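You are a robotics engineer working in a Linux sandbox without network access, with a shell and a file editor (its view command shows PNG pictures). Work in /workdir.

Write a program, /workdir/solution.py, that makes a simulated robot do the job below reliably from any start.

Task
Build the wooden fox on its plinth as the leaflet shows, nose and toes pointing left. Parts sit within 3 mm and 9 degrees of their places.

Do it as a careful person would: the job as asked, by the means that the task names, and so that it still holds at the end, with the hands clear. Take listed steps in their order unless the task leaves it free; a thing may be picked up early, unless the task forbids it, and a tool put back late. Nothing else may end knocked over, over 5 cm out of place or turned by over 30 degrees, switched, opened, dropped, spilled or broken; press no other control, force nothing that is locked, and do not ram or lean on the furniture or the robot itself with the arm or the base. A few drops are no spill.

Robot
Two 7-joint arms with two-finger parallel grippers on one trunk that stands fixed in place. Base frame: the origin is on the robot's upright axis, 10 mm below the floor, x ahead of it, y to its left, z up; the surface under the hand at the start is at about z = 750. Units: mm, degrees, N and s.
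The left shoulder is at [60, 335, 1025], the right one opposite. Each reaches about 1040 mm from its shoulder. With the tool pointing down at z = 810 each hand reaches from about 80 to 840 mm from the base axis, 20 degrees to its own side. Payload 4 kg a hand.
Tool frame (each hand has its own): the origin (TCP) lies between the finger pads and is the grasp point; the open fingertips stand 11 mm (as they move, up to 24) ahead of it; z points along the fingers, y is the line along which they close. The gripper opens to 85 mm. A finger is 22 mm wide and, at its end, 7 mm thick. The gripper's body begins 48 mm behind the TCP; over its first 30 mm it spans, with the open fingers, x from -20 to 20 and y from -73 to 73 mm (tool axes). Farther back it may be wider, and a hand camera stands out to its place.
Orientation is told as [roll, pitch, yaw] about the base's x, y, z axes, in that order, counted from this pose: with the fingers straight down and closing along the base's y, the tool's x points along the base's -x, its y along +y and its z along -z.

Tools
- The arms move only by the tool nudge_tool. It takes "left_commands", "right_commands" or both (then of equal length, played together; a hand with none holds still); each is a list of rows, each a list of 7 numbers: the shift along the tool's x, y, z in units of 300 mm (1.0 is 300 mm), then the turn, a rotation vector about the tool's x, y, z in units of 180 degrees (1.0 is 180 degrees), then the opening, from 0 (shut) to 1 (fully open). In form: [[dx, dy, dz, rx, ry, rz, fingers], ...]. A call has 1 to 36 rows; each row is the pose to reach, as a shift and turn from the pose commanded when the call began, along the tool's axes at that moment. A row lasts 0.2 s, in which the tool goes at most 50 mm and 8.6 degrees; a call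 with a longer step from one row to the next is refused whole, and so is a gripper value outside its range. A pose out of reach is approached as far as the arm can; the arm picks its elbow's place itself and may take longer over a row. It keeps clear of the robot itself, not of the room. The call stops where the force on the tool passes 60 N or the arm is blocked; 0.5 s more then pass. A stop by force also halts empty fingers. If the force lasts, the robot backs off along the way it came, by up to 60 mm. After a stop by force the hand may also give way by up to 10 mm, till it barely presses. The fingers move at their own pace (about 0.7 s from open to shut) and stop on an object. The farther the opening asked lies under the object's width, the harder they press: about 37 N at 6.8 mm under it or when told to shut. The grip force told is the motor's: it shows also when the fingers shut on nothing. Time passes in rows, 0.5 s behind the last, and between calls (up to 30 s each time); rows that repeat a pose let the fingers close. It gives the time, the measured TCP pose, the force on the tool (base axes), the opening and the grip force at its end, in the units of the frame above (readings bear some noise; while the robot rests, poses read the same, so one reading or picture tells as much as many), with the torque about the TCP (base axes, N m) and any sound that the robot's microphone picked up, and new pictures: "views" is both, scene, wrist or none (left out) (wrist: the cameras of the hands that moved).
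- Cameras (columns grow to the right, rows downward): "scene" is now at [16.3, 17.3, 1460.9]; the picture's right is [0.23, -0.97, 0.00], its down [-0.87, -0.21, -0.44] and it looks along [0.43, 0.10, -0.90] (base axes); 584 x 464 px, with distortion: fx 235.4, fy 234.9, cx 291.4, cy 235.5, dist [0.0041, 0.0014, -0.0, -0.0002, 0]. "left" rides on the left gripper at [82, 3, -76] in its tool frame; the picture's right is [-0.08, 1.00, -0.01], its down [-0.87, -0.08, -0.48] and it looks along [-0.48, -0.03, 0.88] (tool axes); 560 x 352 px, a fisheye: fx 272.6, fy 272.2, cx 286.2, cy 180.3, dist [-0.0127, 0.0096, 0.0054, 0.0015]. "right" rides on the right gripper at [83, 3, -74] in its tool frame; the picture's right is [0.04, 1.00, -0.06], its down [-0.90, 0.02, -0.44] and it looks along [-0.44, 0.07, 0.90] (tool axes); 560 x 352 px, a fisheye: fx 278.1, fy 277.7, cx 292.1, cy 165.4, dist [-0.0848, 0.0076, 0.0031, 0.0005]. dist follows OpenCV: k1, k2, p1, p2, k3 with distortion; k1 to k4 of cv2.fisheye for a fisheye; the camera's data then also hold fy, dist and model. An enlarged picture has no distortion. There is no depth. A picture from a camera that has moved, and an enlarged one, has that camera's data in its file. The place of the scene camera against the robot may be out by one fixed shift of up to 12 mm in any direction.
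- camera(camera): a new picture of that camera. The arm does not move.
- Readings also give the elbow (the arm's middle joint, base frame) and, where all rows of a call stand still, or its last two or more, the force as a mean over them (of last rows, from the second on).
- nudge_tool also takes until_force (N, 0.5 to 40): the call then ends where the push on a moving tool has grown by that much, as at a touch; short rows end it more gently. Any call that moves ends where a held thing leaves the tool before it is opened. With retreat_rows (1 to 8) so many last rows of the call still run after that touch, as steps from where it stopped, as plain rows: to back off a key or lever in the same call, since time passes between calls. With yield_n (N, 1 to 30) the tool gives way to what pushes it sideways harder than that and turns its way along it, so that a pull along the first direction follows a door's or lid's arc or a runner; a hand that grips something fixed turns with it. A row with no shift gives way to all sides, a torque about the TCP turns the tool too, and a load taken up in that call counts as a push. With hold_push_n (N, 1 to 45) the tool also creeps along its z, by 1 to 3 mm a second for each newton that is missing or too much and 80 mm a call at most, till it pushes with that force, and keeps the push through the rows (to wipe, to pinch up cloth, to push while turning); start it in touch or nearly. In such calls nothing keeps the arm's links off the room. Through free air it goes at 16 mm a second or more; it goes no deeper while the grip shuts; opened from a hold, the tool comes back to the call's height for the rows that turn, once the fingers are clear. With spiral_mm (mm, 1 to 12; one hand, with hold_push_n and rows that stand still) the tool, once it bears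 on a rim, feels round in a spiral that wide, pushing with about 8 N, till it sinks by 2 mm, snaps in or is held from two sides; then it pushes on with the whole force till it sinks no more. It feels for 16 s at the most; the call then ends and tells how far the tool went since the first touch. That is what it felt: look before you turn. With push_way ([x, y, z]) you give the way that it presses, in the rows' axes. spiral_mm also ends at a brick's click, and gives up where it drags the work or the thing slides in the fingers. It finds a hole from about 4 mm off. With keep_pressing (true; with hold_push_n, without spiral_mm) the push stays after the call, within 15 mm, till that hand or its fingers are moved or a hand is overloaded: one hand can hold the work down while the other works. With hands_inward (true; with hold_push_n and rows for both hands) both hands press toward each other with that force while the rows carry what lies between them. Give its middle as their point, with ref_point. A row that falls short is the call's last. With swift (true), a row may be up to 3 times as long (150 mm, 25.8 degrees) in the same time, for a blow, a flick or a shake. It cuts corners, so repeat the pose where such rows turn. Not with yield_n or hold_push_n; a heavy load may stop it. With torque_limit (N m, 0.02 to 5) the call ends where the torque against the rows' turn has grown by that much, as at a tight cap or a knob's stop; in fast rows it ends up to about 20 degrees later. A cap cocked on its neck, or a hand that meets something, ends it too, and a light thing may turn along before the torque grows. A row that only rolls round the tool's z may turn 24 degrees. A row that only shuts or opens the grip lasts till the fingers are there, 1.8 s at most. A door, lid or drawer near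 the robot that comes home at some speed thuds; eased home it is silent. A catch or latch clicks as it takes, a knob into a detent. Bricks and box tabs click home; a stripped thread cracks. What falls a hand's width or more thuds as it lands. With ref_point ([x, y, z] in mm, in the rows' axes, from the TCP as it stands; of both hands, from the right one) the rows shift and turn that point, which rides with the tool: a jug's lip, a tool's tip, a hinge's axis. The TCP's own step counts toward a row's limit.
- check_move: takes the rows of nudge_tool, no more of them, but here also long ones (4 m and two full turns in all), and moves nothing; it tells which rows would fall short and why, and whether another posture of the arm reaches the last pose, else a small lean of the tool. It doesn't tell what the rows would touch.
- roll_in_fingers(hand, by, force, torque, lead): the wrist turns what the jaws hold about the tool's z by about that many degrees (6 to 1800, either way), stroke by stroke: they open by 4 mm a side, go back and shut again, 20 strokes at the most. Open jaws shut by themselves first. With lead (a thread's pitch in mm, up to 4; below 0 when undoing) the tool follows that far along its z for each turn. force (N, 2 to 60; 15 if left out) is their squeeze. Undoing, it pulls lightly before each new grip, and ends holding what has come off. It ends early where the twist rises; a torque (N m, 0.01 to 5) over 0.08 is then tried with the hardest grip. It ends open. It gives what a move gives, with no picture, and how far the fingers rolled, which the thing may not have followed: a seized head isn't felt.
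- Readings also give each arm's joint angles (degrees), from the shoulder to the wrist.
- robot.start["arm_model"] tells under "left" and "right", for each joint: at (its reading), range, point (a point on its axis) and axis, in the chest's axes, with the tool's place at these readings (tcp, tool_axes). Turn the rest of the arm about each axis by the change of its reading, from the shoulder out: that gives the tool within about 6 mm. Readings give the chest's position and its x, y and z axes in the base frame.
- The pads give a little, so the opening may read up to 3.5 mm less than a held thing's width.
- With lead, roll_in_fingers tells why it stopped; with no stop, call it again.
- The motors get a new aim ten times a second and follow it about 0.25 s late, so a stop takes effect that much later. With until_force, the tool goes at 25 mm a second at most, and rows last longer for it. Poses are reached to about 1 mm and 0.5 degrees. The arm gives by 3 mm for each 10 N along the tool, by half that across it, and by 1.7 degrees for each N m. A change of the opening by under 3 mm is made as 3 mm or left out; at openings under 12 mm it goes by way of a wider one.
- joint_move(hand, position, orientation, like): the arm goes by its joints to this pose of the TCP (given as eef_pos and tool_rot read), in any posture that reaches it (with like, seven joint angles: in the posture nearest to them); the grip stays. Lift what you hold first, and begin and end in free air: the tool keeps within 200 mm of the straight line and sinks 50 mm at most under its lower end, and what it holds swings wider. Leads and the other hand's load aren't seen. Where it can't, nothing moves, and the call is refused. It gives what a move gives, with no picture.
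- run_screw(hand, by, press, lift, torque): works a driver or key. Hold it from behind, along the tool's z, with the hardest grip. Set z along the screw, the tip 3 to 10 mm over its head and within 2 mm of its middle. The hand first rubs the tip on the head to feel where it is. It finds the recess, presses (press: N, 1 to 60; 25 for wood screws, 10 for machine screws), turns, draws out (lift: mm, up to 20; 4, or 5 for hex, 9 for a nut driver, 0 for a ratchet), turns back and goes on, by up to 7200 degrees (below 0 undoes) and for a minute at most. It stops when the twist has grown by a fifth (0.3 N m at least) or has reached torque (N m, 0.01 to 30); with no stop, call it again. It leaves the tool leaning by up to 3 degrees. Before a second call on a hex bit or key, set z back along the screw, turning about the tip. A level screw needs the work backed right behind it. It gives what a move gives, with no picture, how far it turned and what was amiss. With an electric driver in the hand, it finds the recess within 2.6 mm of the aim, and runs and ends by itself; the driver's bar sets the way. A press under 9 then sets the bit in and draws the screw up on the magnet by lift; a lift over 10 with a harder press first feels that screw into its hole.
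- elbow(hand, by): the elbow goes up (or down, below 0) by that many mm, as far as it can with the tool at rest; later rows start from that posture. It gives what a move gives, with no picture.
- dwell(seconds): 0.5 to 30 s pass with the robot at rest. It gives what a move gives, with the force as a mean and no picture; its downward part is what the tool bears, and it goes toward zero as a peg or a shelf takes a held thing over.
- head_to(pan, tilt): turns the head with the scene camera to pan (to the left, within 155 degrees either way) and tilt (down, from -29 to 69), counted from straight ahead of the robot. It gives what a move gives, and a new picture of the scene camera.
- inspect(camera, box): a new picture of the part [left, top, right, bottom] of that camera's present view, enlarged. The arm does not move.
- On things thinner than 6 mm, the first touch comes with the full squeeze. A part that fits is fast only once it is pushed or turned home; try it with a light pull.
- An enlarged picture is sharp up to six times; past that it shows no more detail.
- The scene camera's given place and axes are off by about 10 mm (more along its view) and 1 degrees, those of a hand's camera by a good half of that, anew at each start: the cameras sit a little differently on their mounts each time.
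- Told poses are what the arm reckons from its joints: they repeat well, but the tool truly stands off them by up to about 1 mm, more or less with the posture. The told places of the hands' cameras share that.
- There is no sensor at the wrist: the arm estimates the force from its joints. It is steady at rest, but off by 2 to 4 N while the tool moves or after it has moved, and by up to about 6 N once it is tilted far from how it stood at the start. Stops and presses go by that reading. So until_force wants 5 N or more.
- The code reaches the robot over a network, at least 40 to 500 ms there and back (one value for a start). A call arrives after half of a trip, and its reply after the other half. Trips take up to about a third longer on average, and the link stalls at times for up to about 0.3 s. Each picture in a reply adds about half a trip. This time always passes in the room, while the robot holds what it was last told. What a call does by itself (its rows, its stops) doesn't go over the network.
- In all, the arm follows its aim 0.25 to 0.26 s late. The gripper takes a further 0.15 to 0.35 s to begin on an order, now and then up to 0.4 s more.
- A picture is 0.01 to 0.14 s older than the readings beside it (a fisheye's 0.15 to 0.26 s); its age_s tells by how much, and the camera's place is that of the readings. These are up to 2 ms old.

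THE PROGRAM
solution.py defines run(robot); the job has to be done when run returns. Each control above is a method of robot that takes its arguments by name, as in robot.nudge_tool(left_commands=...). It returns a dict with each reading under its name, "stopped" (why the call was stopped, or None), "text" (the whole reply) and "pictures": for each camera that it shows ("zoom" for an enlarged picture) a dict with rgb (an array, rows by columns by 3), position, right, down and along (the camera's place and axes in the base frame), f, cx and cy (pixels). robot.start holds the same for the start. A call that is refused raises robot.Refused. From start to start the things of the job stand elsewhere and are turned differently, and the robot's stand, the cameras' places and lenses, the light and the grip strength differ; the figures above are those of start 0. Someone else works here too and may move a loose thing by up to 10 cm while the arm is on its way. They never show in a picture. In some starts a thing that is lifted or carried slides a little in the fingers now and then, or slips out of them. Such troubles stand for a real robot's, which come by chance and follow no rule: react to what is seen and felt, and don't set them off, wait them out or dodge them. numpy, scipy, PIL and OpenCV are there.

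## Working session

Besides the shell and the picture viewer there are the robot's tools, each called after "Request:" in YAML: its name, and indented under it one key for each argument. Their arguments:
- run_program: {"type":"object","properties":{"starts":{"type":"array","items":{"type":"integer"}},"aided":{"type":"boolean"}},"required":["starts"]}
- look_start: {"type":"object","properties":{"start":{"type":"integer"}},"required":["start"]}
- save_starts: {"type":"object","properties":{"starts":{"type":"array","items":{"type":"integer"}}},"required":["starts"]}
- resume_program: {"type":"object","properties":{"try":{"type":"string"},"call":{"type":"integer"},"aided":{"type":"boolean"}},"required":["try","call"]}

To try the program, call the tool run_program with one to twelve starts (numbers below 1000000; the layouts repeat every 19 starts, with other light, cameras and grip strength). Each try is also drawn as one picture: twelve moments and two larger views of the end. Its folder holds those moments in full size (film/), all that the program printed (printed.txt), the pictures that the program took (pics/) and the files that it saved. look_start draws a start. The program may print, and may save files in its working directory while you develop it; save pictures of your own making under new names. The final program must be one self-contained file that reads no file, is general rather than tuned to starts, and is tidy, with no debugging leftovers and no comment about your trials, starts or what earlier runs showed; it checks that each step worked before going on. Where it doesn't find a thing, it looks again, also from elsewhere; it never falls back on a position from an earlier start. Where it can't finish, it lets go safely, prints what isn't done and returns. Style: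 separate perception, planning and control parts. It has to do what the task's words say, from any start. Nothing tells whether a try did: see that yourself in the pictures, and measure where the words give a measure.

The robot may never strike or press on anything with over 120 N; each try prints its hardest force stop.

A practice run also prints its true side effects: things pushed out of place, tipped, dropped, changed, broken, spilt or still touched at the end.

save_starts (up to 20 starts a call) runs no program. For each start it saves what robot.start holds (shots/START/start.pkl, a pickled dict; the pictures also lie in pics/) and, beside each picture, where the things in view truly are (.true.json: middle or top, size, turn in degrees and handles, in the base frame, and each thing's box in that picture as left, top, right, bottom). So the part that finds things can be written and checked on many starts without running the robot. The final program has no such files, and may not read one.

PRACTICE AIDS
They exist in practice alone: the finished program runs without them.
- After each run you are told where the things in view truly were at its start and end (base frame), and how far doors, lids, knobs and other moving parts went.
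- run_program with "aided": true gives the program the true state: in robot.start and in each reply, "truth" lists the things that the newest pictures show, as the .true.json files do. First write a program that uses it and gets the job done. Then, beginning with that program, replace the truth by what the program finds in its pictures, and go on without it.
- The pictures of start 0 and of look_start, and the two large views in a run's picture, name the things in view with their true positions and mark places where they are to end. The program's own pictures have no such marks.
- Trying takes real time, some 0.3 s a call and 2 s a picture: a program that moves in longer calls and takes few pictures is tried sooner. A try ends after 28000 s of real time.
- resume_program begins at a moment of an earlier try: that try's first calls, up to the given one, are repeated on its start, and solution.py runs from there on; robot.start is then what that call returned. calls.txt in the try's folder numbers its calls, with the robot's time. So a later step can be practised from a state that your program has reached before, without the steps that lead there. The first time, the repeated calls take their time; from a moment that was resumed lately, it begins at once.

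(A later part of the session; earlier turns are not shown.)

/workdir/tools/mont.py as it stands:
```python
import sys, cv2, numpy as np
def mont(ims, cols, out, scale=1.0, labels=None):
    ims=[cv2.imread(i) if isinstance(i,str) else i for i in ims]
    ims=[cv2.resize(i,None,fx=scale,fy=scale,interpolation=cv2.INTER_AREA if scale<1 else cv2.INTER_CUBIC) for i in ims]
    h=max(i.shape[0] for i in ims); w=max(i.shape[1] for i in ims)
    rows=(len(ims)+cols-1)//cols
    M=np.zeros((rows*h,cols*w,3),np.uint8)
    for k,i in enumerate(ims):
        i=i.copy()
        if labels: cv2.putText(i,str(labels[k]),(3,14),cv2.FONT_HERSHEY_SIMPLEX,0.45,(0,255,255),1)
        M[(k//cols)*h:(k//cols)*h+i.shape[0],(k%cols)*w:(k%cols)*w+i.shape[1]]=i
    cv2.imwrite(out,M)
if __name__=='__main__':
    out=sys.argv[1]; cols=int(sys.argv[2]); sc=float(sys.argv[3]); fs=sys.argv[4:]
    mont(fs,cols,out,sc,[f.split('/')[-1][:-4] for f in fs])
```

View /workdir/tmp/ends.png

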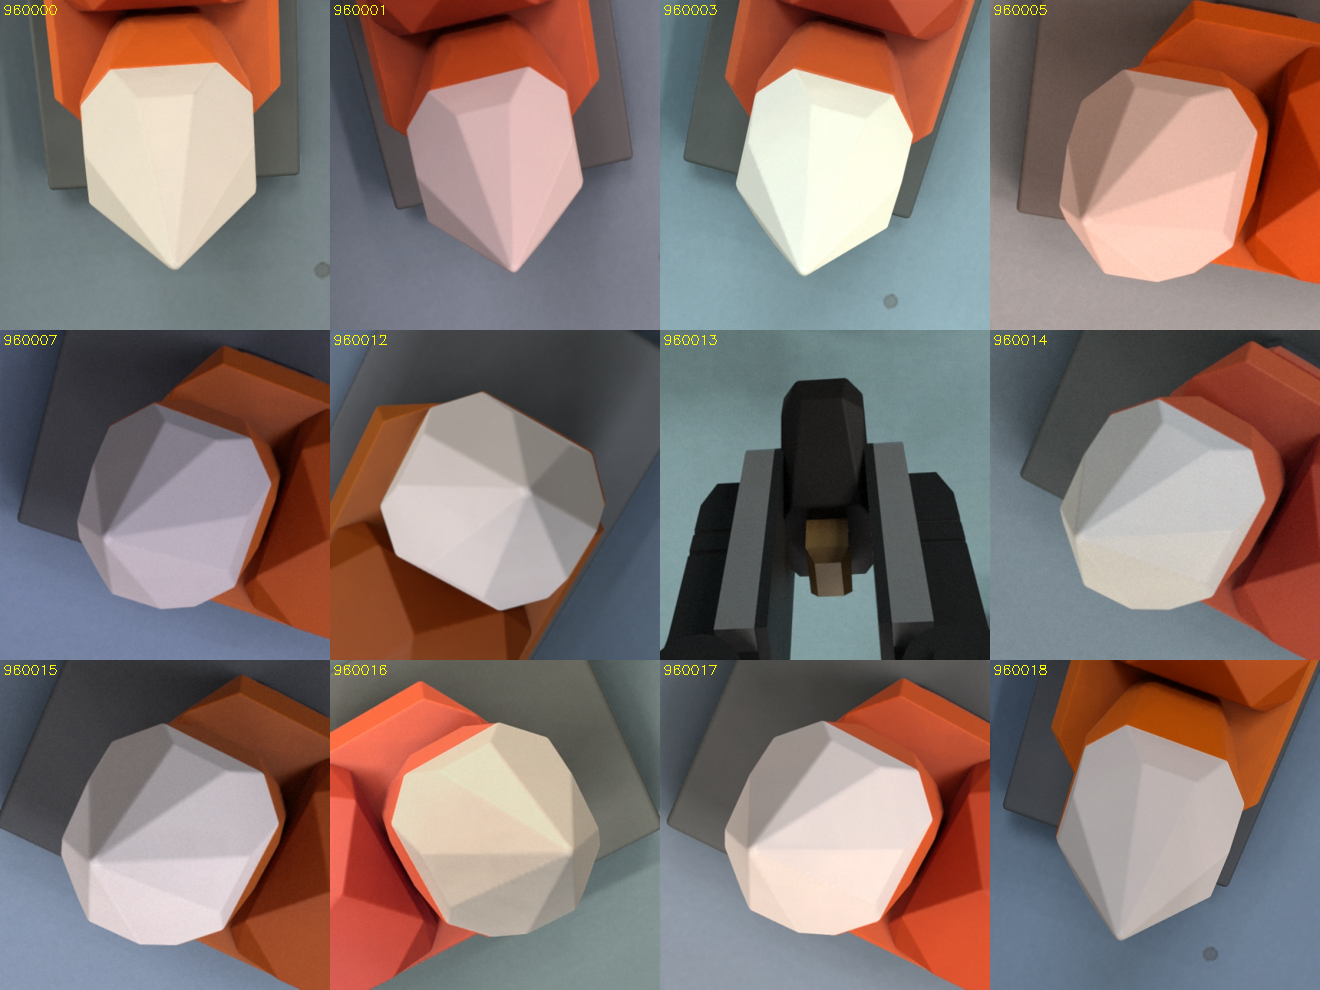

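View /workdir/runs/037_start960013/film.png

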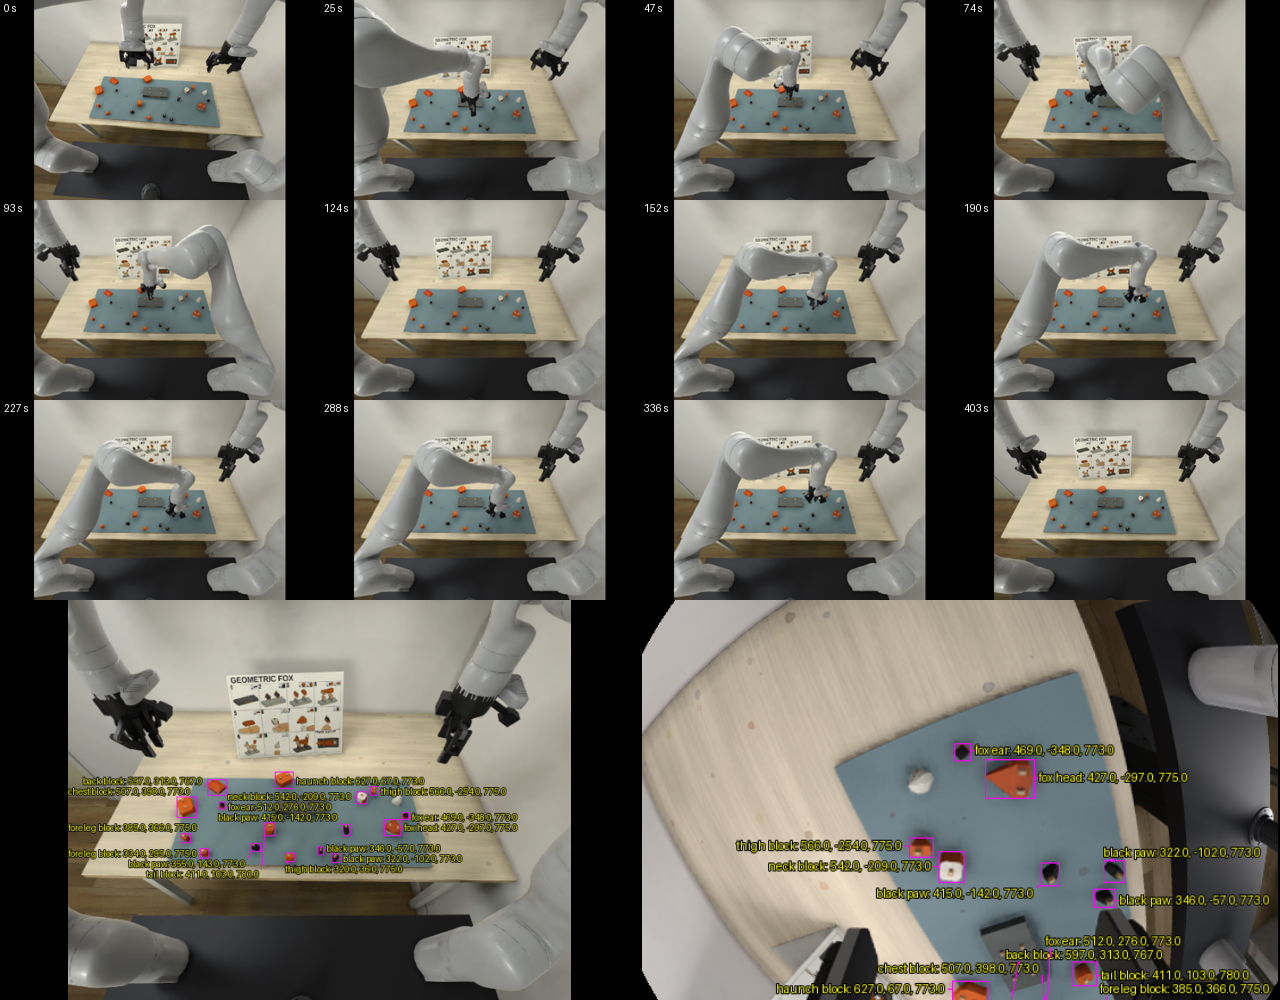

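Request:
run_program:
  starts: [960013]

```text
start 960013: the program ran to its end; ended at 935 s after 542 calls; force stops 0; side effects: none; picture: runs/038_start960013/film.png
truly, at the start (base frame, mm): black paw middle [346.0, -57.0, 773.0], turned 174.0 degrees; black paw middle [355.0, 143.0, 773.0], turned 83.0 degrees; black paw middle [468.0, -150.0, 773.0], turned -28.0 degrees; black paw middle [322.0, -102.0, 773.0], turned 135.0 degrees; foreleg block middle [385.0, 366.0, 775.0], turned 68.0 degrees; foreleg block middle [334.0, 295.0, 775.0], turned -75.0 degrees; thigh block middle [566.0, -254.0, 775.0], turned -23.0 degrees; thigh block middle [320.0, 36.0, 775.0], turned 94.0 degrees; chest block middle [507.0, 398.0, 773.0], turned -150.0 degrees; haunch block middle [627.0, 67.0, 773.0], turned -56.0 degrees; back block middle [597.0, 313.0, 767.0], turned -125.0 degrees; neck block middle [542.0, -209.0, 773.0], turned -120.0 degrees; fox head middle [427.0, -297.0, 775.0], turned 155.0 degrees; fox ear middle [512.0, 276.0, 773.0], turned 79.0 degrees; fox ear middle [469.0, -348.0, 773.0], turned 110.0 degrees; tail block middle [411.0, 104.0, 780.0], turned -78.0 degrees
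truly, at the end (base frame, mm): black paw middle [530.0, -26.0, 791.0], turned -91.0 degrees; black paw middle [498.0, 49.0, 791.0], turned -91.0 degrees; black paw middle [531.0, 48.0, 791.0], turned -91.0 degrees; black paw middle [497.0, -25.0, 791.0], turned -91.0 degrees; foreleg block middle [498.0, 44.0, 815.0], turned 89.0 degrees; foreleg block middle [531.0, 44.0, 815.0], turned -91.0 degrees; thigh block middle [497.0, -27.0, 815.0], turned -91.0 degrees; thigh block middle [530.0, -28.0, 815.0], turned -91.0 degrees; chest block middle [515.0, 39.0, 839.0], turned -91.0 degrees; haunch block middle [514.0, -24.0, 839.0], turned -91.0 degrees; back block middle [514.0, 6.0, 855.0], turned 89.0 degrees; neck block middle [515.0, 56.0, 861.0], turned -91.0 degrees; fox head middle [516.0, 71.0, 886.0], turned -91.0 degrees; fox ear middle [504.0, 59.0, 910.0], turned 89.0 degrees; fox ear middle [528.0, 58.0, 910.0], turned -91.0 degrees; tail block middle [514.0, -44.0, 869.0], turned -91.0 degrees
built 17 t 933.9 wall 996
```

```bash
cd /workdir && head -70 runs/038_start960013/out.txt | cut -c1-420; grep -n TROUBLE runs/038_start960013/out.txt
```

```text
[7 4 #5]  elbow right [227.9, -499.9, 1371.1] -> [170.9, -389.9, 1426.1]
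[9 5 #7]  elbow right [160.0, -377.1, 1431.0] -> [160.0, -377.1, 1431.0]
[18 9 #12]  elbow left [285.8, 223.0, 1362.9] -> [285.8, 223.0, 1362.9]
[18 11 #13] plinth left plinth@[521.3 48.5 741.6] yaw -91.1 tilt 0.5 m0.64 p0.96 s1.00
[21 12 #14]  elbow left [285.8, 223.0, 1362.9] -> [285.8, 223.0, 1362.9]
[25 14 #17] plinth left plinth@[520. 48.1 752.3] yaw -91.3 tilt 1.2 m0.67 p0.96 s0.98
[28 17 #19] plinth left plinth@[516.3 43. 755.9] yaw -90.5 tilt 0.8 m0.64 p0.99 s1.00
[35 20 #22]  elbow left [209.9, 126.0, 1361.2] -> [235.7, 206.0, 1386.2]
[35 21 #23] plinth left plinth@[513.6 43.4 754.2] yaw -90.9 tilt 0.5 m0.74 p0.99 s1.00
[39 24 #25] plinth left None
[44 26 #28] plinth left plinth@[513.6 44.7 754.9] yaw -91.0 tilt 0.7 m0.83 p0.99 s1.00
[49 30 #30]  feel STOP [ 0. 0.07 27.77] F [0.2, 2.4, 2.3] q [ 51 50 29 82 -27 55 -91]
[50 31 #31] cal plinth@[514.1 44.1 758.4] yaw -91.0 tilt 0.0 m0.00 p0.00 s0.00 0.9294 res 0.76 [(776.9756370065064)] [([ 1.53, -0.92, 3.66, -0.09, -0.37, -0.05])]
[53 33 #32]  FOLLOW left None [ 1.6 0.76 -1.1 ] [ 473.4 350.7 1078.6] [ 31 17 46 85 -12 84 -80] [0.4, -0.3, 0.8] 
[59 35 #35]  elbow right [308.0, -228.0, 1348.9] -> [295.0, -216.0, 1355.2]
[59 37 #36] plinth right plinth@[515.8 45. 750.4] yaw -91.4 tilt 0.9 m0.68 p0.97 s1.00
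[59 38 #36] cal plinth@[514.1 44.1 758.3] yaw -91.0 tilt 0.0 m0.00 p0.00 s0.00 0.9294 res 0.63 [(776.9756370065064)] [([ 1.55, -0.92, 3.68, -0.09, -0.38, -0.05]), ([-3.37, 5.32, -7.14, 0.68, 0.42, -0.26])]
[63 39 #37]  elbow right [295.0, -216.0, 1355.2] -> [271.1, -189.0, 1360.9]
[67 42 #41] plinth right plinth@[512.8 43.2 759.1] yaw -90.8 tilt 0.8 m0.63 p0.98 s1.00
[67 43 #41] cal plinth@[513.7 44.1 758.4] yaw -91.0 tilt 0.0 m0.00 p0.00 s0.00 0.9289 res 0.67 [(776.9756370065064)] [([ 1.58, -0.9 , 3.78, -0.08, -0.38, -0.04]), ([-1.95, 3.05, -6.67, 0.37, 0.11, -0.2 ])]
[71 45 #43] plinth right plinth@[513.4 43.4 759.2] yaw -91.1 tilt 0.3 m0.73 p0.96 s0.99
[71 46 #43] cal plinth@[513.5 44. 758.4] yaw -91.0 tilt 0.0 m0.00 p0.00 s0.00 0.9285 res 0.66 [(776.9756370065064)] [([ 1.47, -0.88, 3.87, -0.09, -0.35, -0.08]), ([-2.43, 2.7 , -6.34, 0.34, 0.15, -0.37])]
[76 47 #45]  elbow right [156.0, 3.3, 1264.1] -> [218.0, -88.9, 1332.0]
[78 49 #47] plinth right plinth@[512.4 44.1 757.2] yaw -90.7 tilt 0.6 m0.69 p0.98 s1.00
[78 50 #47] cal plinth@[513.5 44.1 758.4] yaw -90.9 tilt 0.0 m0.00 p0.00 s0.00 0.9287 res 0.69 [(776.9756370065064)] [([ 1.42, -0.88, 3.84, -0.09, -0.34, -0.1 ]), ([-2.21, 2.79, -6.7 , 0.38, 0.1 , -0.38])]
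[84 52 #49]  elbow right [201.1, -80.9, 1333.2] -> [234.1, -184.9, 1379.1]
[84 53 #50] plinth right plinth@[512.7 45. 758.6] yaw -90.9 tilt 0.3 m0.80 p0.99 s1.00
[84 54 #50] cal plinth@[513.5 44.2 758.4] yaw -90.9 tilt 0.0 m0.00 p0.00 s0.00 0.9276 res 0.71 [(776.9756370065064)] [([ 1.47, -0.88, 4.09, -0.09, -0.34, -0.08]), ([-2.08, 2.29, -6.43, 0.32, 0.1 , -0.32])]
[92 57 #53]  elbow right [211.8, -16.7, 1262.0] -> [263.1, -105.9, 1317.8]
[92 58 #54] plinth right plinth@[513.6 44.2 758.4] yaw -90.9 tilt 0.6 m0.86 p0.99 s1.00
[92 58 #54] cal plinth@[513.6 44.2 758.4] yaw -90.9 tilt 0.0 m0.00 p0.00 s0.00 0.9275 res 0.7 [(776.9756370065064)] [([ 1.47, -0.88, 4.1 , -0.09, -0.35, -0.08]), ([-1.94, 1.71, -6.33, 0.19, 0.09, -0.32])]
[97 61 #56]  feel STOP [ 0.41 1.01 24.06] F [0.3, 0.6, 1.3] q [ 46 50 17 79 -16 54 -108]
[99 63 #58] cal plinth@[513.6 44.2 757.9] yaw -90.9 tilt 0.0 m0.00 p0.00 s0.00 0.9275 res 0.71 [(776.9756370065064), (775.9757086101354)] [([ 1.48, -0.9 , 4.16, -0.09, -0.35, -0.08]), ([-1.94, 1.4 , -5.5 , 0.19, 0.09, -0.32])]
[103 67 #60] plinth scene plinth@[520.8 53.3 744.8] yaw -90.8 tilt 0.0 m0.67 p0.93 s1.00
[103 67 #60] cal plinth@[513.6 44.2 757.9] yaw -90.9 tilt 0.0 m0.00 p0.00 s0.00 0.9274 res 0.64 [(776.9756370065064), (775.9757086101354)] [([ 1.48, -0.9 , 4.18, -0.09, -0.35, -0.08]), ([-1.94, 1.4 , -5.48, 0.19, 0.09, -0.32]), ([ 3.6 , -0.47, -12.31, 0.07, 0.36, -0.03])]
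[103 68 #60] STEP paw (0, 18)
[103 71 #61]  parts scene tip@[ 532.5 -333. 757.7] yaw -42.1 tilt 0.0 m0.70 p0.99 s0.93; ear@[ 470. -348.5 757.9] yaw 110.8 tilt 0.0 m0.86 p0.87 s1.00
[103 73 #62]  parts scene tip@[ 532.6 -333.1 757.7] yaw -42.5 tilt 0.0 m0.75 p0.99 s1.00; foreleg@[ 446.5 -296.6 775.2] yaw -113.2 tilt 104.1 m0.52 p0.94 s0.72; ear@[ 470. -348.5 757.8] yaw 110.5 tilt 0.0 m0.87 p0.88 s1.00
[103 75 #63]  parts scene head@[ 416. -291.9 757.4] yaw 155.3 tilt 0.2 m0.73 p0.93 s1.00; neck@[ 541.6 -211.2 757.7] yaw -119.6 tilt 0.1 m0.85 p0.91 s1.00; tip@[ 532.6 -333. 757.7] yaw -42.4 tilt 0.0 m0.74 p1.00 s1.00; paw@[319. -98.6 757.8] yaw 135.9 tilt 0.1 m0.75 p0.95 s1.00; foreleg@[ 568.6 -254.1 758. ] yaw 158.1 tilt 0.0 m0.73 p0.94 s0.65; paw@[ 472.3 -152.2 757.8] yaw -26.5 tilt 0.0 m0.83 p0.94 s1.00; ear@[ 47
[103 79 #64]  parts scene neck@[ 541.7 -211.3 757.6] yaw -119.8 tilt 0.1 m0.85 p0.91 s1.00; tip@[ 532.6 -333.1 757.7] yaw -42.6 tilt 0.1 m0.76 p0.99 s1.00; foreleg@[ 568.9 -254.3 757.9] yaw -21.7 tilt 0.1 m0.67 p0.94 s1.00; paw@[ 472.3 -152.3 757.8] yaw -26.8 tilt 0.0 m0.85 p0.97 s1.00; ear@[ 470. -348.5 757.8] yaw 110.3 tilt 0.0 m0.88 p0.91 s1.00
[103 82 #65]  parts scene tail@[410.2 108.7 757.6] yaw -78.9 tilt 0.1 m0.85 p0.94 s1.00; neck@[ 541.7 -211.3 757.7] yaw -120.0 tilt 0.1 m0.85 p0.92 s0.81; thigh@[320.1 38.3 757.7] yaw 94.1 tilt 0.1 m0.74 p0.96 s1.00; paw@[355.3 147.1 757.8] yaw 83.3 tilt 0.0 m0.79 p0.91 s1.00; paw@[319.1 -98.7 757.8] yaw 135.8 tilt 0.1 m0.76 p0.91 s1.00; paw@[ 472.4 -152.3 757.8] yaw -26.6 tilt 0.0 m0.82 p0.77 s1.00; paw@[341.7 -56.9
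[103 85 #66]  parts scene haunch@[629.5 63. 757.2] yaw -55.5 tilt 0.1 m0.86 p0.96 s1.00; paw@[ 472.2 -152.2 757.8] yaw -26.6 tilt 0.0 m0.86 p0.97 s0.95
[103 89 #67]  parts scene chest@[516.2 405.2 748.9] yaw -149.7 tilt 0.1 m0.81 p0.96 s1.00; tail@[410.2 108.8 757.6] yaw -78.3 tilt 0.2 m0.85 p0.94 s1.00; foreleg@[333.6 293.6 757.8] yaw -75.0 tilt 0.1 m0.83 p0.91 s1.00; foreleg@[383.8 364.5 757.8] yaw 66.4 tilt 0.1 m0.73 p0.89 s1.00; ear@[510.7 275.2 757.8] yaw -101.1 tilt 0.0 m0.90 p0.85 s1.00
[103 93 #68]  parts scene chest@[516.1 405.2 749. ] yaw -149.7 tilt 0.1 m0.80 p0.97 s1.00; back@[596.3 312.7 757.5] yaw 55.0 tilt 0.2 m0.89 p0.98 s1.00; haunch@[629. 62.7 757.7] yaw -55.6 tilt 0.1 m0.87 p0.96 s0.57; ear@[510.7 275.2 757.8] yaw 79.4 tilt 0.0 m0.88 p0.88 s1.00
[103 95 #69]  parts scene chest@[516.2 405.2 748.9] yaw -149.7 tilt 0.1 m0.80 p0.97 s1.00; foreleg@[333.7 293.7 757.8] yaw -75.1 tilt 0.0 m0.80 p0.92 s1.00; foreleg@[383.9 364.5 757.8] yaw -113.5 tilt 0.0 m0.73 p0.90 s1.00
[103 97 #70]  parts scene chest@[516.1 405.1 749. ] yaw -149.7 tilt 0.1 m0.82 p0.97 s1.00; back@[596.1 312.5 757.6] yaw 55.0 tilt 0.2 m0.89 p0.98 s0.87
[103 97 #70] SURVEY 17 ['back', 'chest', 'ear', 'ear', 'foreleg', 'foreleg', 'foreleg', 'haunch', 'head', 'neck', 'paw', 'paw', 'paw', 'paw', 'tail', 'thigh', 'tip']
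[103 97 #70]  plan ('right', 'paw@[ 472.3 -152.3 757.8] yaw -26.8 tilt 0.0 m0.85 p0.97 s1.00', ([-1., 0., 34., 0., 0., 0.]), (14.8), 29, None)
[134 100 #73]  elbow right [207.0, -383.0, 1415.9] -> [199.1, -354.0, 1420.9]
[137 102 #75]  elbow right [240.9, -390.0, 1400.0] -> [235.0, -375.8, 1405.1]
[140 103 #77]  elbow right [280.1, -392.9, 1377.9] -> [260.9, -351.0, 1393.9]
[143 104 #79]  elbow right [306.0, -364.0, 1364.1] -> [283.1, -313.0, 1381.0]
[147 106 #81]  elbow right [310.9, -320.9, 1361.9] -> [299.2, -294.2, 1369.0]
[147 107 #82]  parts right paw@[ 470.7 -152.2 757.5] yaw -27.8 tilt 0.0 m0.89 p0.94 s1.00
[147 107 #82]  plan ('right', 'paw@[ 470.7 -152.2 757.5] yaw -27.8 tilt 0.0 m0.89 p0.94 s1.00', ([-1., 0., 34., 0., 0., 0.]), (14.8), 29, None)
[149 108 #83]  elbow right [299.2, -294.2, 1369.0] -> [299.9, -294.0, 1369.0]
[153 110 #85]  elbow right [302.0, -274.9, 1365.0] -> [302.0, -274.9, 1365.0]
[153 110 #86]  locate paw@[ 470.8 -152.7 757.6] yaw -27.7 tilt 0.1 m0.91 p0.80 s1.00 miss [ 0.37 -0.37 0.1 -0.01 0.09 0.05]
[156 111 #87]  feel [ 0.15 -0.16 -0.42] F [0.8, -0.3, 0.6] q [ 15 39 -13 105 14 37 116]
[157 113 #88]  fingers 0 14.7 35.7 F [0.8, -0.4, 1.0]
[158 115 #89]  elbow right [319.2, -269.1, 1350.9] -> [319.2, -269.1, 1350.9]
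[163 119 #92]  locate plinth@[513. 44.2 757.9] yaw -90.9 tilt 0.0 m0.81 p0.98 s0.82 miss [-0. -0.63 -0.01 0.04 0.01 0.02]
[163 120 #93]  locate plinth@[513. 44.2 757.7] yaw -90.9 tilt 0.1 m0.82 p0.99 s0.46 miss [-0.04 -0.65 -0.16 0.1 0.04 0.02]
[163 121 #94]  locate paw@[529.5 2.9 816.4] yaw -91.2 tilt 0.2 m0.73 p0.95 s1.00 miss [ 0.1 -0.18 -0.08 -0.01 0.08 0. ]
[171 127 #97]  feel [ 0.34 -0.27 4.42] F [-2.3, -0.8, 8.7] q [40 52 4 69 -3 59 53]
[172 128 #98]  PUSH True [ 0.08 -0.49 -0.58] [-1.1, 0.4, 4.4] lead [0. 0. 0.]
[172 130 #99]  locate paw@[529.7 43.4 775.7] yaw -90.9 tilt 0.2 m0.73 p0.96 s0.90 miss [ 0.01 -0.24 -0.04 -0.01 0.25 -0. ]
[175 132 #100]  fingers 21.7 21.6 0.1 F [-0.4, 1.1, 1.8]
[176 134 #102]  locate paw@[529.6 43.8 775.4] yaw -90.9 tilt 0.3 m0.90 p0.94 s0.90 miss [-0.33 -0.16 -0.31 -0.14 0.05 0.05]
[176 134 #102]  BUILT paw [ 0.17 -0.77 -1.06 -0.06 0.25 0.1 ]
```

```bash
cd /workdir && cat src/22_bench.py src/20_views.py; sed -n 56,210p runs/037_start960013/calls.txt | awk '{printf "%s:%s:%s ", $1,$2,substr($4,1,3)}'; cat runs/037_start960013/pics/015_zoom.json
```

```text
class Bench:
    """The blue board, the plinth on it and the free table round it. Its frame lies in the
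    middle of the board's top, with x pointing away from the robot."""

    ROUGH_HEIGHT = 750
    THICKNESS = 9
    CELL = 3

    def __init__(self, view, plinth=None):
        self.height = plinth.pose[2, 3] if plinth else self.ROUGH_HEIGHT
        self.frame = shift([550, 0, self.height])
        cells, rgb = self._from_above(view)
        tone, value = warmth(rgb), rgb.max(axis=2)
        central = (abs(cells[..., :2]) < (170, 300)).all(axis=2)
        lit = value > 0.4 * np.median(value[central])
        board = np.percentile(tone[central & lit], 25)
        blue = ((tone < board + 0.17) & lit).astype(np.uint8)
        _, labels = cv2.connectedComponents(cv2.morphologyEx(blue, cv2.MORPH_OPEN, np.ones((5, 5))))
        largest = np.bincount(labels[central], minlength=2)[1:].argmax() + 1
        if (labels == largest).sum() * self.CELL ** 2 < 1e5:
            raise Trouble("the board is not in view")
        middle, size, angle = cv2.minAreaRect(cells[labels == largest][:, :2].astype(np.float32))
        self.frame = self.frame @ pose(turn(Z, (angle + 45) % 90 - 45), [*middle, 0])
        self.half = np.sort(size) / 2

        cells, rgb = self._from_above(view)
        tone = warmth(rgb)
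        beyond = (abs(cells[..., :2]) - self.half).max(axis=2)
        border = (beyond > 8) & (beyond < 35)
        board, table = np.median(tone[beyond < 0]), np.median(tone[border])
        view.camera.board_warmth, view.camera.table_warmth = board, table
        self.low = -self.half - (self._table_beyond(view, -X, 36), self._table_beyond(view, -Y, 170))
        self.high = self.half + (self._table_beyond(view, X, 60), self._table_beyond(view, Y, 170))
        self.plinth = plinth or self._darkest_patch(view, Shape("plinth", PLINTH))

    def _from_above(self, view):
        xs, ys = np.mgrid[-450:451:self.CELL, -750:751:self.CELL]
        cells = np.dstack([xs, ys, np.zeros(xs.shape)])
        return cells, sample(view.rgb, view.project(apply(self.frame, cells)))

    def _table_beyond(self, view, outward, least):
        """How far the bare table runs on from one side of the board, up to its edge or the leaflet.
        The least distance keeps the board's shadow from counting as the end."""
        half, along = np.r_[self.half, 0], np.cross(Z, outward)
        distances = np.arange(least - 14, 280, self.CELL)
        cells = (outward * (half + distances[:, None, None]) + along * half * np.linspace(-1, 1, 100)[:, None]
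                 - self.THICKNESS * Z)
        colours = np.log(sample(view.rgb, view.project(apply(self.frame, cells))) + 6)
        ended = np.maximum.accumulate(abs(colours[3:] - colours[:-3]).max(axis=2) > 0.16).mean(axis=1) > 0.3
        return max(least, distances[2:][np.r_[ended, True].argmax()])

    def beyond_board(self, points):
        """How far the points lie beyond the board's edge, seen from above; below 0 on it."""
        return (abs(apply(inv(self.frame), points)[..., :2]) - self.half).max(axis=-1)

    def beyond_table(self, points):
        local = apply(inv(self.frame), points)[..., :2]
        return np.maximum(local - self.high, self.low - local).max(axis=-1)

    def ground(self, points, margin=0):
        """The height of the table, board or plinth under the points, the last two wider by the margin."""
        slab = self.plinth.shape
        local = apply(inv(self.plinth.pose), points) * [1, 1, 0] + Z
        return (self.height - self.THICKNESS * (self.beyond_board(points) > margin)
                + slab.height * (slab.solids[0].distance(local) < margin))

    def drawn_in(self, tool, opening=85, margin=5):
        """The pose shifted till the hand is over the table or in front of it, clear of walls and leaflet."""
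        corners = hand_corners(inv(self.frame) @ tool, opening)[:, :2]
        inward = (np.maximum(self.low + margin - corners.min(axis=0), 0) * (0, 1)
                  - np.maximum(corners.max(axis=0) - self.high + margin, 0))
        return shift(self.frame[:3, :2] @ inward) @ tool

    def grid(self, rows, columns):
        """The middles of so many like cells of the table, in the bench's frame."""
        shares = [((row + 0.5) / rows, (column + 0.5) / columns) for column in range(columns) for row in range(rows)]
        return np.c_[self.low + (self.high - self.low) * shares, np.zeros(len(shares))]

    def plinth_guesses(self, view):
        return [self.plinth, self._darkest_patch(view, self.plinth.shape)]

    def _darkest_patch(self, view, shape):
        """A rough pose of the plinth: the plinth-sized patch of the board that is darkest."""
        cells, rgb = self._from_above(view)
        value = rgb.max(axis=2)
        on_board = (abs(cells[..., :2]) < self.half).all(axis=2) & view.inside(view.project(apply(self.frame, cells)))
        light = value / np.percentile(value[on_board], 60)
        dark = ramp(light, 0.9, 0.7) * ramp(light, 0.25, 0.35) * on_board * (warmth(rgb) < view.camera.table_warmth)
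        share = cv2.blur(dark, (200 // self.CELL, 100 // self.CELL))
        middle = apply(self.frame, cells[share >= 0.95 * share.max()].mean(axis=0))
        middle = view.on_plane(view.project(middle), self.height + 8)
        return Thing(shape, pose(self.frame[:3, :3] @ turn(Z, -90), middle) @ shift(-shape.centre))

    def adopt_colours(self, view, scene):
        """Sets the colour cast of the view's camera by the board in it and the table round that.
        If too little of the table shows, the two differ as they do for the scene camera."""
        pixels = np.argwhere(view.silhouette(view.covers) == 0)[::29, ::-1]
        colours, places = view.rgb[pixels[:, 1], pixels[:, 0]], view.on_plane(pixels, self.height)
        board = colours[self.beyond_board(places) < -20]
        table = colours[(abs(self.beyond_board(places) - 35) < 20) & (self.beyond_table(places) < 0)]
        camera = view.camera
        camera.board_value = np.median(board.max(axis=1))
        camera.board_warmth = np.percentile(warmth(board), 30)
        camera.table_warmth = camera.board_warmth + scene.table_warmth - scene.board_warmth
        if len(table) > 100:
            camera.table_warmth = max(np.median(warmth(table)), camera.table_warmth)


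def sight_plinth(view, guesses):
    """The bare plinth near one of the rough guesses, or None."""
    fits = [search(view, guess.unsure((10, 10, 14), (1.5, 1.5, 3)), tries=12, enough=0.9) for guess in guesses]
    return max((plinth for plinth in fits if plinth.match > LEAST_MATCH and plinth.seen > 0.4),
               key=lambda plinth: plinth.match, default=None)


def sight_fox(view, fox, guesses, others):
    """The plinth with what is built on it, as one thing, near one of the guesses; or None."""
    fits = [locate(view, Thing(fox.shape, guess.pose).unsure((1, 1, 0.6), (0.2, 0.2, 0.6)), others,
                   (7, 7, 1), (0.3, 0.3, 3)) for guess in guesses]
    return max((seen for seen in fits if seen and seen.seen > 0.3 and seen.paint > 0.7),
               key=lambda seen: seen.edges * seen.paint, default=None)


def calibrate(sightings, touches):
    """Returns the plinth at its true pose and size, and sets the cameras' corrections.

    A sighting is a view and the pose, in its camera's frame, of a plinth of nominal size.
    The touches tell, by camera, at what height that camera's hand felt the plinth's top.
    """
    cameras = list({view.camera: None for view, _ in sightings})
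    rough = levelled(sightings[-1][0].told @ sightings[-1][1])
    top = np.array([np.mean(PLINTH.corners, axis=0)[0], 0, np.max(PLINTH.corners, axis=0)[2]])

    def unpack(values):
        errors = dict(zip(cameras, values[5:].reshape(-1, 9)))
        return rough @ twist(np.r_[values[:3], 0, 0, values[3]]), 1 + values[4] / 100, errors

    def residuals(values):
        place, scale, errors = unpack(values)
        terms = [[(place[2, 3] - Bench.ROUGH_HEIGHT) / 10, values[4] / 8]]
        # Each camera sits askew on its mount (six values) and its carrier reckons a little off (three).
        terms += [error / [8, 8, 12, 1, 1, 1, 0.7, 0.7, 0.5] for error in errors.values()]
        for view, seen in sightings:
            error = errors[view.camera]
            expected = inv(shift(error[6:]) @ view.told @ twist(error[:6])) @ place
            far = norm(seen[:3, 3]) / 1000
            miss = apply(seen, top) * scale - apply(expected, top * scale)
            terms += [miss / (0.3 + np.array([1, 1, 6]) * far ** 2),
                      untwist(inv(expected) @ seen)[3:] / [far, far, 0.2]]
        terms += [[(height + errors[camera][8] - place[2, 3] - top[2] * scale) / 0.2]
                  for camera, height in touches.items()]
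        return np.concatenate(terms)

    values = least_squares(residuals, np.zeros(5 + 9 * len(cameras)), method="lm", ftol=1e-4).x
    result = least_squares(residuals, values, loss="soft_l1", f_scale=2, ftol=1e-4)
    if abs(result.fun).mean() > 3:
        raise Trouble("the views of the plinth do not agree")
    place, scale, errors = unpack(result.x)
    for camera, error in errors.items():
        camera.correction = twist(error[:6])
    return Thing(Shape("plinth", PLINTH, scale), place)


# ======================================================================================
# Perception
# ======================================================================================

def ramp(values, low, high):
    return np.clip((values - low) / (high - low), 0, 1)


def warmth(rgb):
    return np.log((rgb[..., 0] + 6.0) / (rgb[..., 2] + 6.0))


def told_frame(picture):
    axes = np.array([picture["right"], picture["down"], picture["along"]]).T
    return pose(Rotation.from_matrix(axes).as_matrix(), picture["position"])


class Camera:
    """What is known of one camera: its lens, the error of its told pose and its colour cast."""

    def __init__(self, name, picture):
        self.name, self.lens = name, picture
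        self.correction = np.eye(4)
        self.board_warmth, self.table_warmth, self.board_value = -0.3, 0.3, 0

    def box_around(self, points):
        """The box of the whole picture that holds these points of the camera's frame, or None."""
        lens = self.lens
        matrix = np.array([[lens["f"], 0, lens["cx"]], [0, lens.get("fy", lens["f"]), lens["cy"]], [0, 0, 1]])
        model = cv2.fisheye if lens.get("model") == "fisheye" else cv2
        points = np.maximum(points, [-np.inf, -np.inf, 1])[:, None]
        distortion = np.array(lens.get("dist", np.zeros(4)), float)
        pixels = model.projectPoints(points, np.zeros(3), np.zeros(3), matrix, distortion)[0][:, 0]
        low = np.maximum(pixels.min(axis=0), 0).astype(int)
        high = np.minimum(pixels.max(axis=0), lens["rgb"].shape[1::-1]).astype(int)
        return low.tolist() + high.tolist() if (high - low).min() > 24 else None


class View:
    """A picture without distortion, and the solids of the robot that may stand in it."""

    def __init__(self, picture, camera, covers=()):
        self.camera, self.covers = camera, list(covers)
        self.told = told_frame(picture)
        self.focal = picture["f"]
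        self.middle = np.array([picture["cx"], picture["cy"]]) - 0.5
        self.rgb = cv2.GaussianBlur(picture["rgb"].astype(np.float32), (0, 0), 0.6)
        self.size = np.array(self.rgb.shape[1::-1])

    @property
    def frame(self):
        return self.told @ self.camera.correction

    @property
    def eye(self):
        return self.frame[:3, 3]

    def project(self, points):
        local = apply(inv(self.frame), points)
        return local[..., :2] / np.maximum(local[..., 2:], 1) * self.focal + self.middle

    def on_plane(self, pixels, height):
        """Where the lines of sight through these pixels meet a level plane."""
        rays = (np.asarray(pixels) - self.middle) / self.focal @ self.frame[:3, :2].T + self.frame[:3, 2]
        return self.eye + rays * (height - self.eye[2]) / np.minimum(rays[..., 2:], -1e-3)

    def pixel_size(self, point):
        return max(apply(inv(self.frame), point)[2], 1) / self.focal

    def inside(self, pixels, border=2):
        return ((pixels > border) & (pixels < self.size - 1 - border)).all(axis=-1)

    def silhouette(self, solids):
        mask = np.zeros(self.rgb.shape[:2], np.uint8)
        for solid in solids:
            pixels = self.project(solid.corners).clip(-2e4, 2e4).round().astype(np.int32)
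            cv2.fillConvexPoly(mask, cv2.convexHull(pixels), 1)
        return mask

    @cached_property
    def smooth(self):
        return cv2.GaussianBlur(self.rgb, (0, 0), 0.8)

    @cached_property
    def light(self):
        """For each pixel, the logarithm of its brightness against that of the bench."""
        value = self.smooth.max(axis=2)
        return np.log((value + 6) / (max(np.percentile(value[::4, ::4], 75), 0.9 * self.camera.board_value) + 6))

    @cached_property
    def paints(self):
        """For each pixel, how well it agrees with each paint, from 0 to 1."""
        smooth, light = self.smooth, self.light
        board, table = self.camera.board_warmth, self.camera.table_warmth
        tone = (warmth(smooth) - board) / (table - board)
        heat = warmth(smooth) - table
        black = ramp(light, -0.6, -1.0) * ramp(heat, 0.55, 0.2)
        orange = ramp(heat, 0.35, 0.65) * ramp(light, -2.3, -1.8)
        white = ramp(tone, 0.2, 0.35) * ramp(tone, 0.94, 0.82) * ramp(light, -0.9, -0.55)
        white = np.maximum(white, ramp(smooth.min(axis=2), 225, 245))
        wood = ramp(tone, 0.75, 1.0) * ramp(heat, 1.0, 0.6) * (1 - black)
        grey = ramp(tone, 0.9, 0.7) * np.maximum(ramp(tone, 0.1, 0.25), ramp(light, -0.3, -0.6))
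        return np.dstack([orange, white, black, wood, grey, ramp(tone, 0.5, 0.2)]).astype(np.float32)

    def repainted(self, paint, least):
        """The view with its pixels agreeing with this paint by at least so much."""
        view = copy(self)
        view.paints = self.paints.copy()
        view.paints[..., paint] = np.maximum(self.paints[..., paint], least)
        return view

    @cached_property
    def lenient(self):
        """The view for things that are known to be there: warm or dim light does not rule white out."""
        return self.repainted(WHITE, 1 - self.paints[..., [ORANGE, BLUE, BLACK]] @ [1, 1, 0.5])


def sample(image, pixels):
    return cv2.remap(image, pixels.astype(np.float32), None, cv2.INTER_LINEAR, borderMode=cv2.BORDER_REPLICATE)

56:100.2:nud 57:100.6:ins 58:103.4:ins 59:105.5:ins 60:106.6:ins 61:109.6:ins 62:114.3:ins 63:117.1:ins 64:119.9:ins 65:123.6:ins 66:125.9:ins 67:127.4:ins 68:133.4:nud 69:134.7:nud 70:136.2:nud 71:137.5:nud 72:138.8:nud 73:140.3:nud 74:141.8:nud 75:143.5:elb 76:145.8:nud 77:148.2:elb 78:148.5:ins 79:152.3:nud 80:152.6:ins 81:155.3:nud 82:157.2:nud 83:160.2:nud 84:160.6:ins 85:163.3:nud 86:165.0:nud 87:166.4:nud 88:169.6:nud 89:169.9:ins 90:173.7:nud 91:174.0:ins 92:176.8:nud 93:178.4:nud 94:180.8:nud 95:181.2:ins 96:183.9:nud 97:185.8:nud 98:187.2:nud 99:190.4:nud 100:190.7:ins 101:194.4:nud 102:194.8:ins 103:197.4:nud 104:199.3:nud 105:201.7:nud 106:202.1:ins 107:204.8:nud 108:206.6:nud 109:208.1:nud 110:211.2:nud 111:211.6:ins 112:215.2:nud 113:215.5:ins 114:218.2:nud 115:219.8:nud 116:222.3:nud 117:222.6:ins 118:225.3:nud 119:227.2:nud 120:228.6:nud 121:231.8:nud 122:232.2:ins 123:235.9:nud 124:236.2:ins 125:238.9:nud 126:240.8:nud 127:243.2:nud 128:243.6:ins 129:246.3:nud 130:247.9:nud 131:249.4:nud 132:252.6:nud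 133:253.0:ins 134:256.7:nud 135:257.1:ins 136:259.8:nud 137:261.4:nud 138:263.9:nud 139:264.2:ins 140:266.9:nud 141:268.6:nud 142:270.0:nud 143:273.2:nud 144:273.6:ins 145:277.4:nud 146:277.7:ins 147:280.4:nud 148:282.5:nud 149:284.9:nud 150:285.2:ins 151:288.0:nud 152:289.6:nud 153:291.1:nud 154:294.3:nud 155:294.7:ins 156:298.5:nud 157:298.8:ins 158:301.5:nud 159:303.4:nud 160:305.8:nud 161:306.1:ins 162:308.9:nud 163:310.6:nud 164:312.0:nud 165:315.2:nud 166:315.6:ins 167:319.4:nud 168:319.7:ins 169:322.4:nud 170:324.2:nud 171:326.7:nud 172:327.0:ins 173:329.7:nud 174:331.4:nud 175:332.8:nud 176:336.1:nud 177:336.4:ins 178:340.3:nud 179:340.6:ins 180:343.3:nud 181:345.1:nud 182:347.6:nud 183:347.9:ins 184:350.7:nud 185:352.3:nud 186:353.8:nud 187:357.0:nud 188:357.4:ins 189:361.2:nud 190:361.5:ins 191:364.2:nud 192:366.1:nud 193:368.5:nud 194:368.8:ins 195:371.6:nud 196:373.2:nud 197:374.6:nud 198:377.8:nud 199:378.2:ins 200:381.9:nud 201:382.3:ins 202:385.0:nud 203:386.8:nud 204:389.3:nud 205:389.6:ins 206:392.3:nud 207:394.0:nud 208:395.4:nud 209:399.9:nud 210:402.6:nud {"position": [411.7, -9.1, 1030.3], "right": [-0.1514, 0.988, -0.0314], "down": [0.9204, 0.1524, 0.3602], "along": [0.3607, 0.0256, -0.9323], "f": 436.5, "cx": 241.9, "cy": 317.8, "age_s": 0.193}
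```

```bash
cd /workdir && cat tools/bycall.py; python3 tools/bycall.py runs/037_start960013 tmp/a.png 5 0.42 13 17 19 23 25 28 36 40 42 45 48 52 57 78 80; sed -n 1,202p src/40_control.py
```

```text
import sys,glob,os,re
sys.path.insert(0,'/workdir/tools')
from mont import mont
run,out,cols,sc=sys.argv[1:5]; want=list(map(int,sys.argv[5:]))
calls=[l.split() for l in open(run+'/calls.txt')]
ins=[int(c[0]) for c in calls if c[3]=='inspect']
fs=sorted(glob.glob(run+'/pics/*_zoom.png'),key=lambda f:int(os.path.basename(f).split('_')[0]))
print(len(ins),len(fs))
m=dict(zip(ins,fs))
mont([m[w] for w in want],int(cols),out,float(sc),[f"{w} ({os.path.basename(m[w])[:-9]})" for w in want])
59 59

# ======================================================================================
# Control
# ======================================================================================

class Rig:
    """The link to the robot; it keeps the newest readings."""

    def __init__(self, robot):
        self.robot = robot
        self.readings = robot.start

    def call(self, control, **arguments):
        try:
            reply = getattr(self.robot, control)(**arguments)
        except self.robot.Refused as refusal:
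            raise Trouble(f"{control} was refused: {refusal}") from refusal
        if "left_eef_pos" in reply:
            self.readings = reply
        return reply

    def picture(self, camera):
        return self.call("camera", camera=camera)["pictures"][camera]

    def zoom(self, camera, frame, points, covers=()):
        """An enlarged view of the points by the camera that now stands at this frame."""
        box = camera.box_around(apply(inv(frame), points))
        if box is None:
            raise Trouble(f"the {camera.name} camera does not face the place")
        return View(self.call("inspect", camera=camera.name, box=box)["pictures"]["zoom"], camera, covers)


class Arm:
    def __init__(self, rig, side):
        self.rig, self.side = rig, side
        self.kinematics = Kinematics(rig.robot.start, side)
        self.camera = Camera(side, rig.picture(side))
        self.told_mount = inv(self.tool) @ told_frame(self.camera.lens)
        self.opening = min(self.width, 85)
        self.aim, self.free_moves = self.tool, 1
        self.held = self.grasp = None
        self.home = self.kinematics.aside(np.zeros(3))

    def reading(self, name):
        return self.rig.readings[f"{self.side}_{name}"]

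    @property
    def tool(self):
        rotation = Rotation.from_euler("xyz", self.reading("tool_rot"), degrees=True)
        return pose(rotation.as_matrix() @ FINGERS_DOWN, self.reading("eef_pos"))

    @property
    def width(self):
        return self.reading("width")

    @property
    def force(self):
        return norm(self.reading("ft_force"))

    @property
    def roll(self):
        return self.kinematics.roll_sign * self.reading("joint angles")[6]

    @property
    def wound_up(self):
        """Whether shoulder or wrist stand the other way round, so that a joint soon meets its limit."""
        angles = self.reading("joint angles")
        return abs(angles[0]) > 100 or angles[5] < 0

    @property
    def parked(self):
        return norm(self.tool[:3, 3] - self.home) < 20 and not self.wound_up

    @property
    def mount(self):
        return self.told_mount @ self.camera.correction

    @property
    def solids(self):
        return [solid.at(self.tool) for solid in hand_solids(round(self.width + 1))]

    @property
    def holding(self):
        return self.reading("gripper_force") > 4 and self.width > 6

    def lookout(self, point, distance, rotation, slant=12, aside=0):
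        """A tool pose from which the hand's camera sees the point at these angles to the fingers."""
        sight = turn(Y, -slant) @ turn(X, aside) @ Z
        return self.kinematics.eased(pose(rotation, point - rotation @ (self.mount[:3, 3] + distance * sight)), point)

    def look(self, points):
        return self.rig.zoom(self.camera, self.tool @ self.mount, points, self.solids[:6])

    def follow(self, path, step=48, swing=8, rest=0, free=False, **options):
        """Goes through the poses in straight lines. Returns why it ended early, or None."""
        path = list(path)
        if swing > 8.5:
            options["swift"] = True
        while path:
            poses = [self.aim]
            while path and len(poses) <= 36 - rest:
                distance, angle = gap(poses[-1], path[0])
                count = int(max(distance / step, angle / swing)) + 1
                poses.append(path.pop(0) if count == 1 else blend(poses[-1], path[0], 1 / count))
            rows = [[*(untwist(inv(self.aim) @ tool) / [300, 300, 300, 180, 180, 180]).tolist(), self.opening / 85]
                    for tool in poses[1:] + poses[-1:] * rest]
            reply = self.rig.call("nudge_tool", **{f"{self.side}_commands": rows}, **options)
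            if reply["stopped"]:
                self.aim, self.free_moves = self.tool, 0
                return reply["stopped"]
            # Rows count from the commanded pose, which is not told: in free air it is the readings' mean.
            self.aim = poses[-1]
            if free and self.force < 9:
                distance, angle = gap(self.tool, self.aim)
                self.free_moves = self.free_moves + 1 if distance < 1.5 and angle < 1 else 1
                self.aim = blend(self.aim, self.tool, 1 / min(self.free_moves, 5))
        return None

    def go(self, path, tolerance=1.5, **options):
        """Goes through free air to the last of the poses."""
        stopped = self.follow(path, free=True, **options)
        if not stopped and self.force < 8 and gap(self.aim, path[-1])[0] > tolerance:
            stopped = self.follow(path[-1:], free=True, **options)
        if stopped or gap(self.tool, path[-1])[0] > tolerance + 3.5:
            raise Trouble(f"the {self.side} arm did not get through: {stopped or 'it fell short'}")

    def cruise(self, path):
        """Goes a long way through free air. A turning hand swings the elbow aside, toward a wall
        maybe, so it goes in stages and raises the elbow between them."""
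        def near(tool):
            return gap(self.aim, tool)[1] + angle_between(self.aim[:3, 2], tool[:3, 2]) < 50

        self.raise_elbow()
        while path:
            count = 1 + len(list(takewhile(near, path[1:])))
            stage, path = path[:count], path[count:]
            self.go(stage, tolerance=20 if path else 1.5, swing=20, rest=0 if path else 2)
            self.raise_elbow()

    def raise_elbow(self):
        elbow, best = self.reading("elbow"), self.kinematics.elbow(self.tool)
        outward = (elbow[1] - best[1]) * np.sign(self.kinematics.shoulder[1])
        if not -110 < outward < 35:
            self.rig.call("elbow", hand=self.side, by=200)

    def feel(self, goal, force):
        """Goes gently toward the goal till it is there or meets that much force."""
        self.follow([goal], step=4, until_force=force)

    def probe(self, point):
        """The height at which the shut fingers touch the level surface near this point."""
        self.opening = 0
        tips = self.kinematics.rolled(pose(FINGERS_DOWN, point), np.clip(self.roll, -130, 130))
        above = self.kinematics.eased(shift((fingertip(0) + 25) * Z) @ tips, point + 25 * Z)
        self.go([self.kinematics.eased(shift(40 * Z) @ above), above])
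        self.feel(shift(-50 * Z) @ above, 6)
        height = hand_corners(self.tool, 0)[:, 2].min()
        self.go([above, self.kinematics.eased(shift(40 * Z) @ above)])
        self.opening = 85
        if abs(height - point[2]) > 14:
            raise Trouble(f"the {self.side} hand felt no surface where it was seen")
        return height

    def push_home(self, tool, lead_in):
        """Lowers what is held to this pose, shifted by the lead-in till it is just above the tenons,
        and rocks it round if it catches. Tells whether it bears there."""
        def height():
            return self.tool[2, 3] - tool[2, 3]

        self.go([shift(18 * Z + lead_in) @ tool, shift(12 * Z) @ tool], step=8, rest=1)
        aim = shift((tool - self.tool)[:3, 3].clip(-1, 1) * (0.7, 0.7, 0)) @ tool
        self.follow([shift(above * Z) @ aim for above in (10, -5)], step=4, until_force=22)
        for radius in (0.7, 1.5):
            if 2 < height() < 10:
                self.follow([shift(offset) @ aim for offset in (*disc(-Z, radius), -5 * Z)], step=4.5)
        home = -3.5 < height() < 2
        if home:
            self.follow([shift(min(height() - 0.5, -1) * Z) @ aim])
        return home

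    def set_fingers(self, opening):
        self.opening = float(np.clip(opening, 0, 85))
        self.follow([self.aim], rest=1)

    def park(self, route=None):
        """Takes the hand up to its own side, out of the way of the other arm and the scene camera.
        It goes straight there unless it is given a function that finds a route."""
        kinematics = self.kinematics
        home = kinematics.rolled(pose(FINGERS_DOWN, self.home), np.clip(self.roll, -130, 130))
        if not self.parked:
            with suppress(Trouble):
                self.cruise(route(self, home) if route else kinematics.sweep(self.tool, home, self.roll))
        if not self.parked:
            self.unwind(kinematics.rolled(home, 0))

    def unwind(self, tool):
        """Goes by the joints to the pose, with the elbow up and the wrist amid its range."""
        angles = Rotation.from_matrix(tool[:3, :3] @ FINGERS_DOWN).as_euler("xyz", degrees=True)
        self.rig.call("joint_move", hand=self.side, position=tool[:3, 3].tolist(), orientation=angles.tolist(),
                      like=[0, 15, 0, 85, 0, 80, 0])
        self.aim, self.free_moves = self.tool, 0
```

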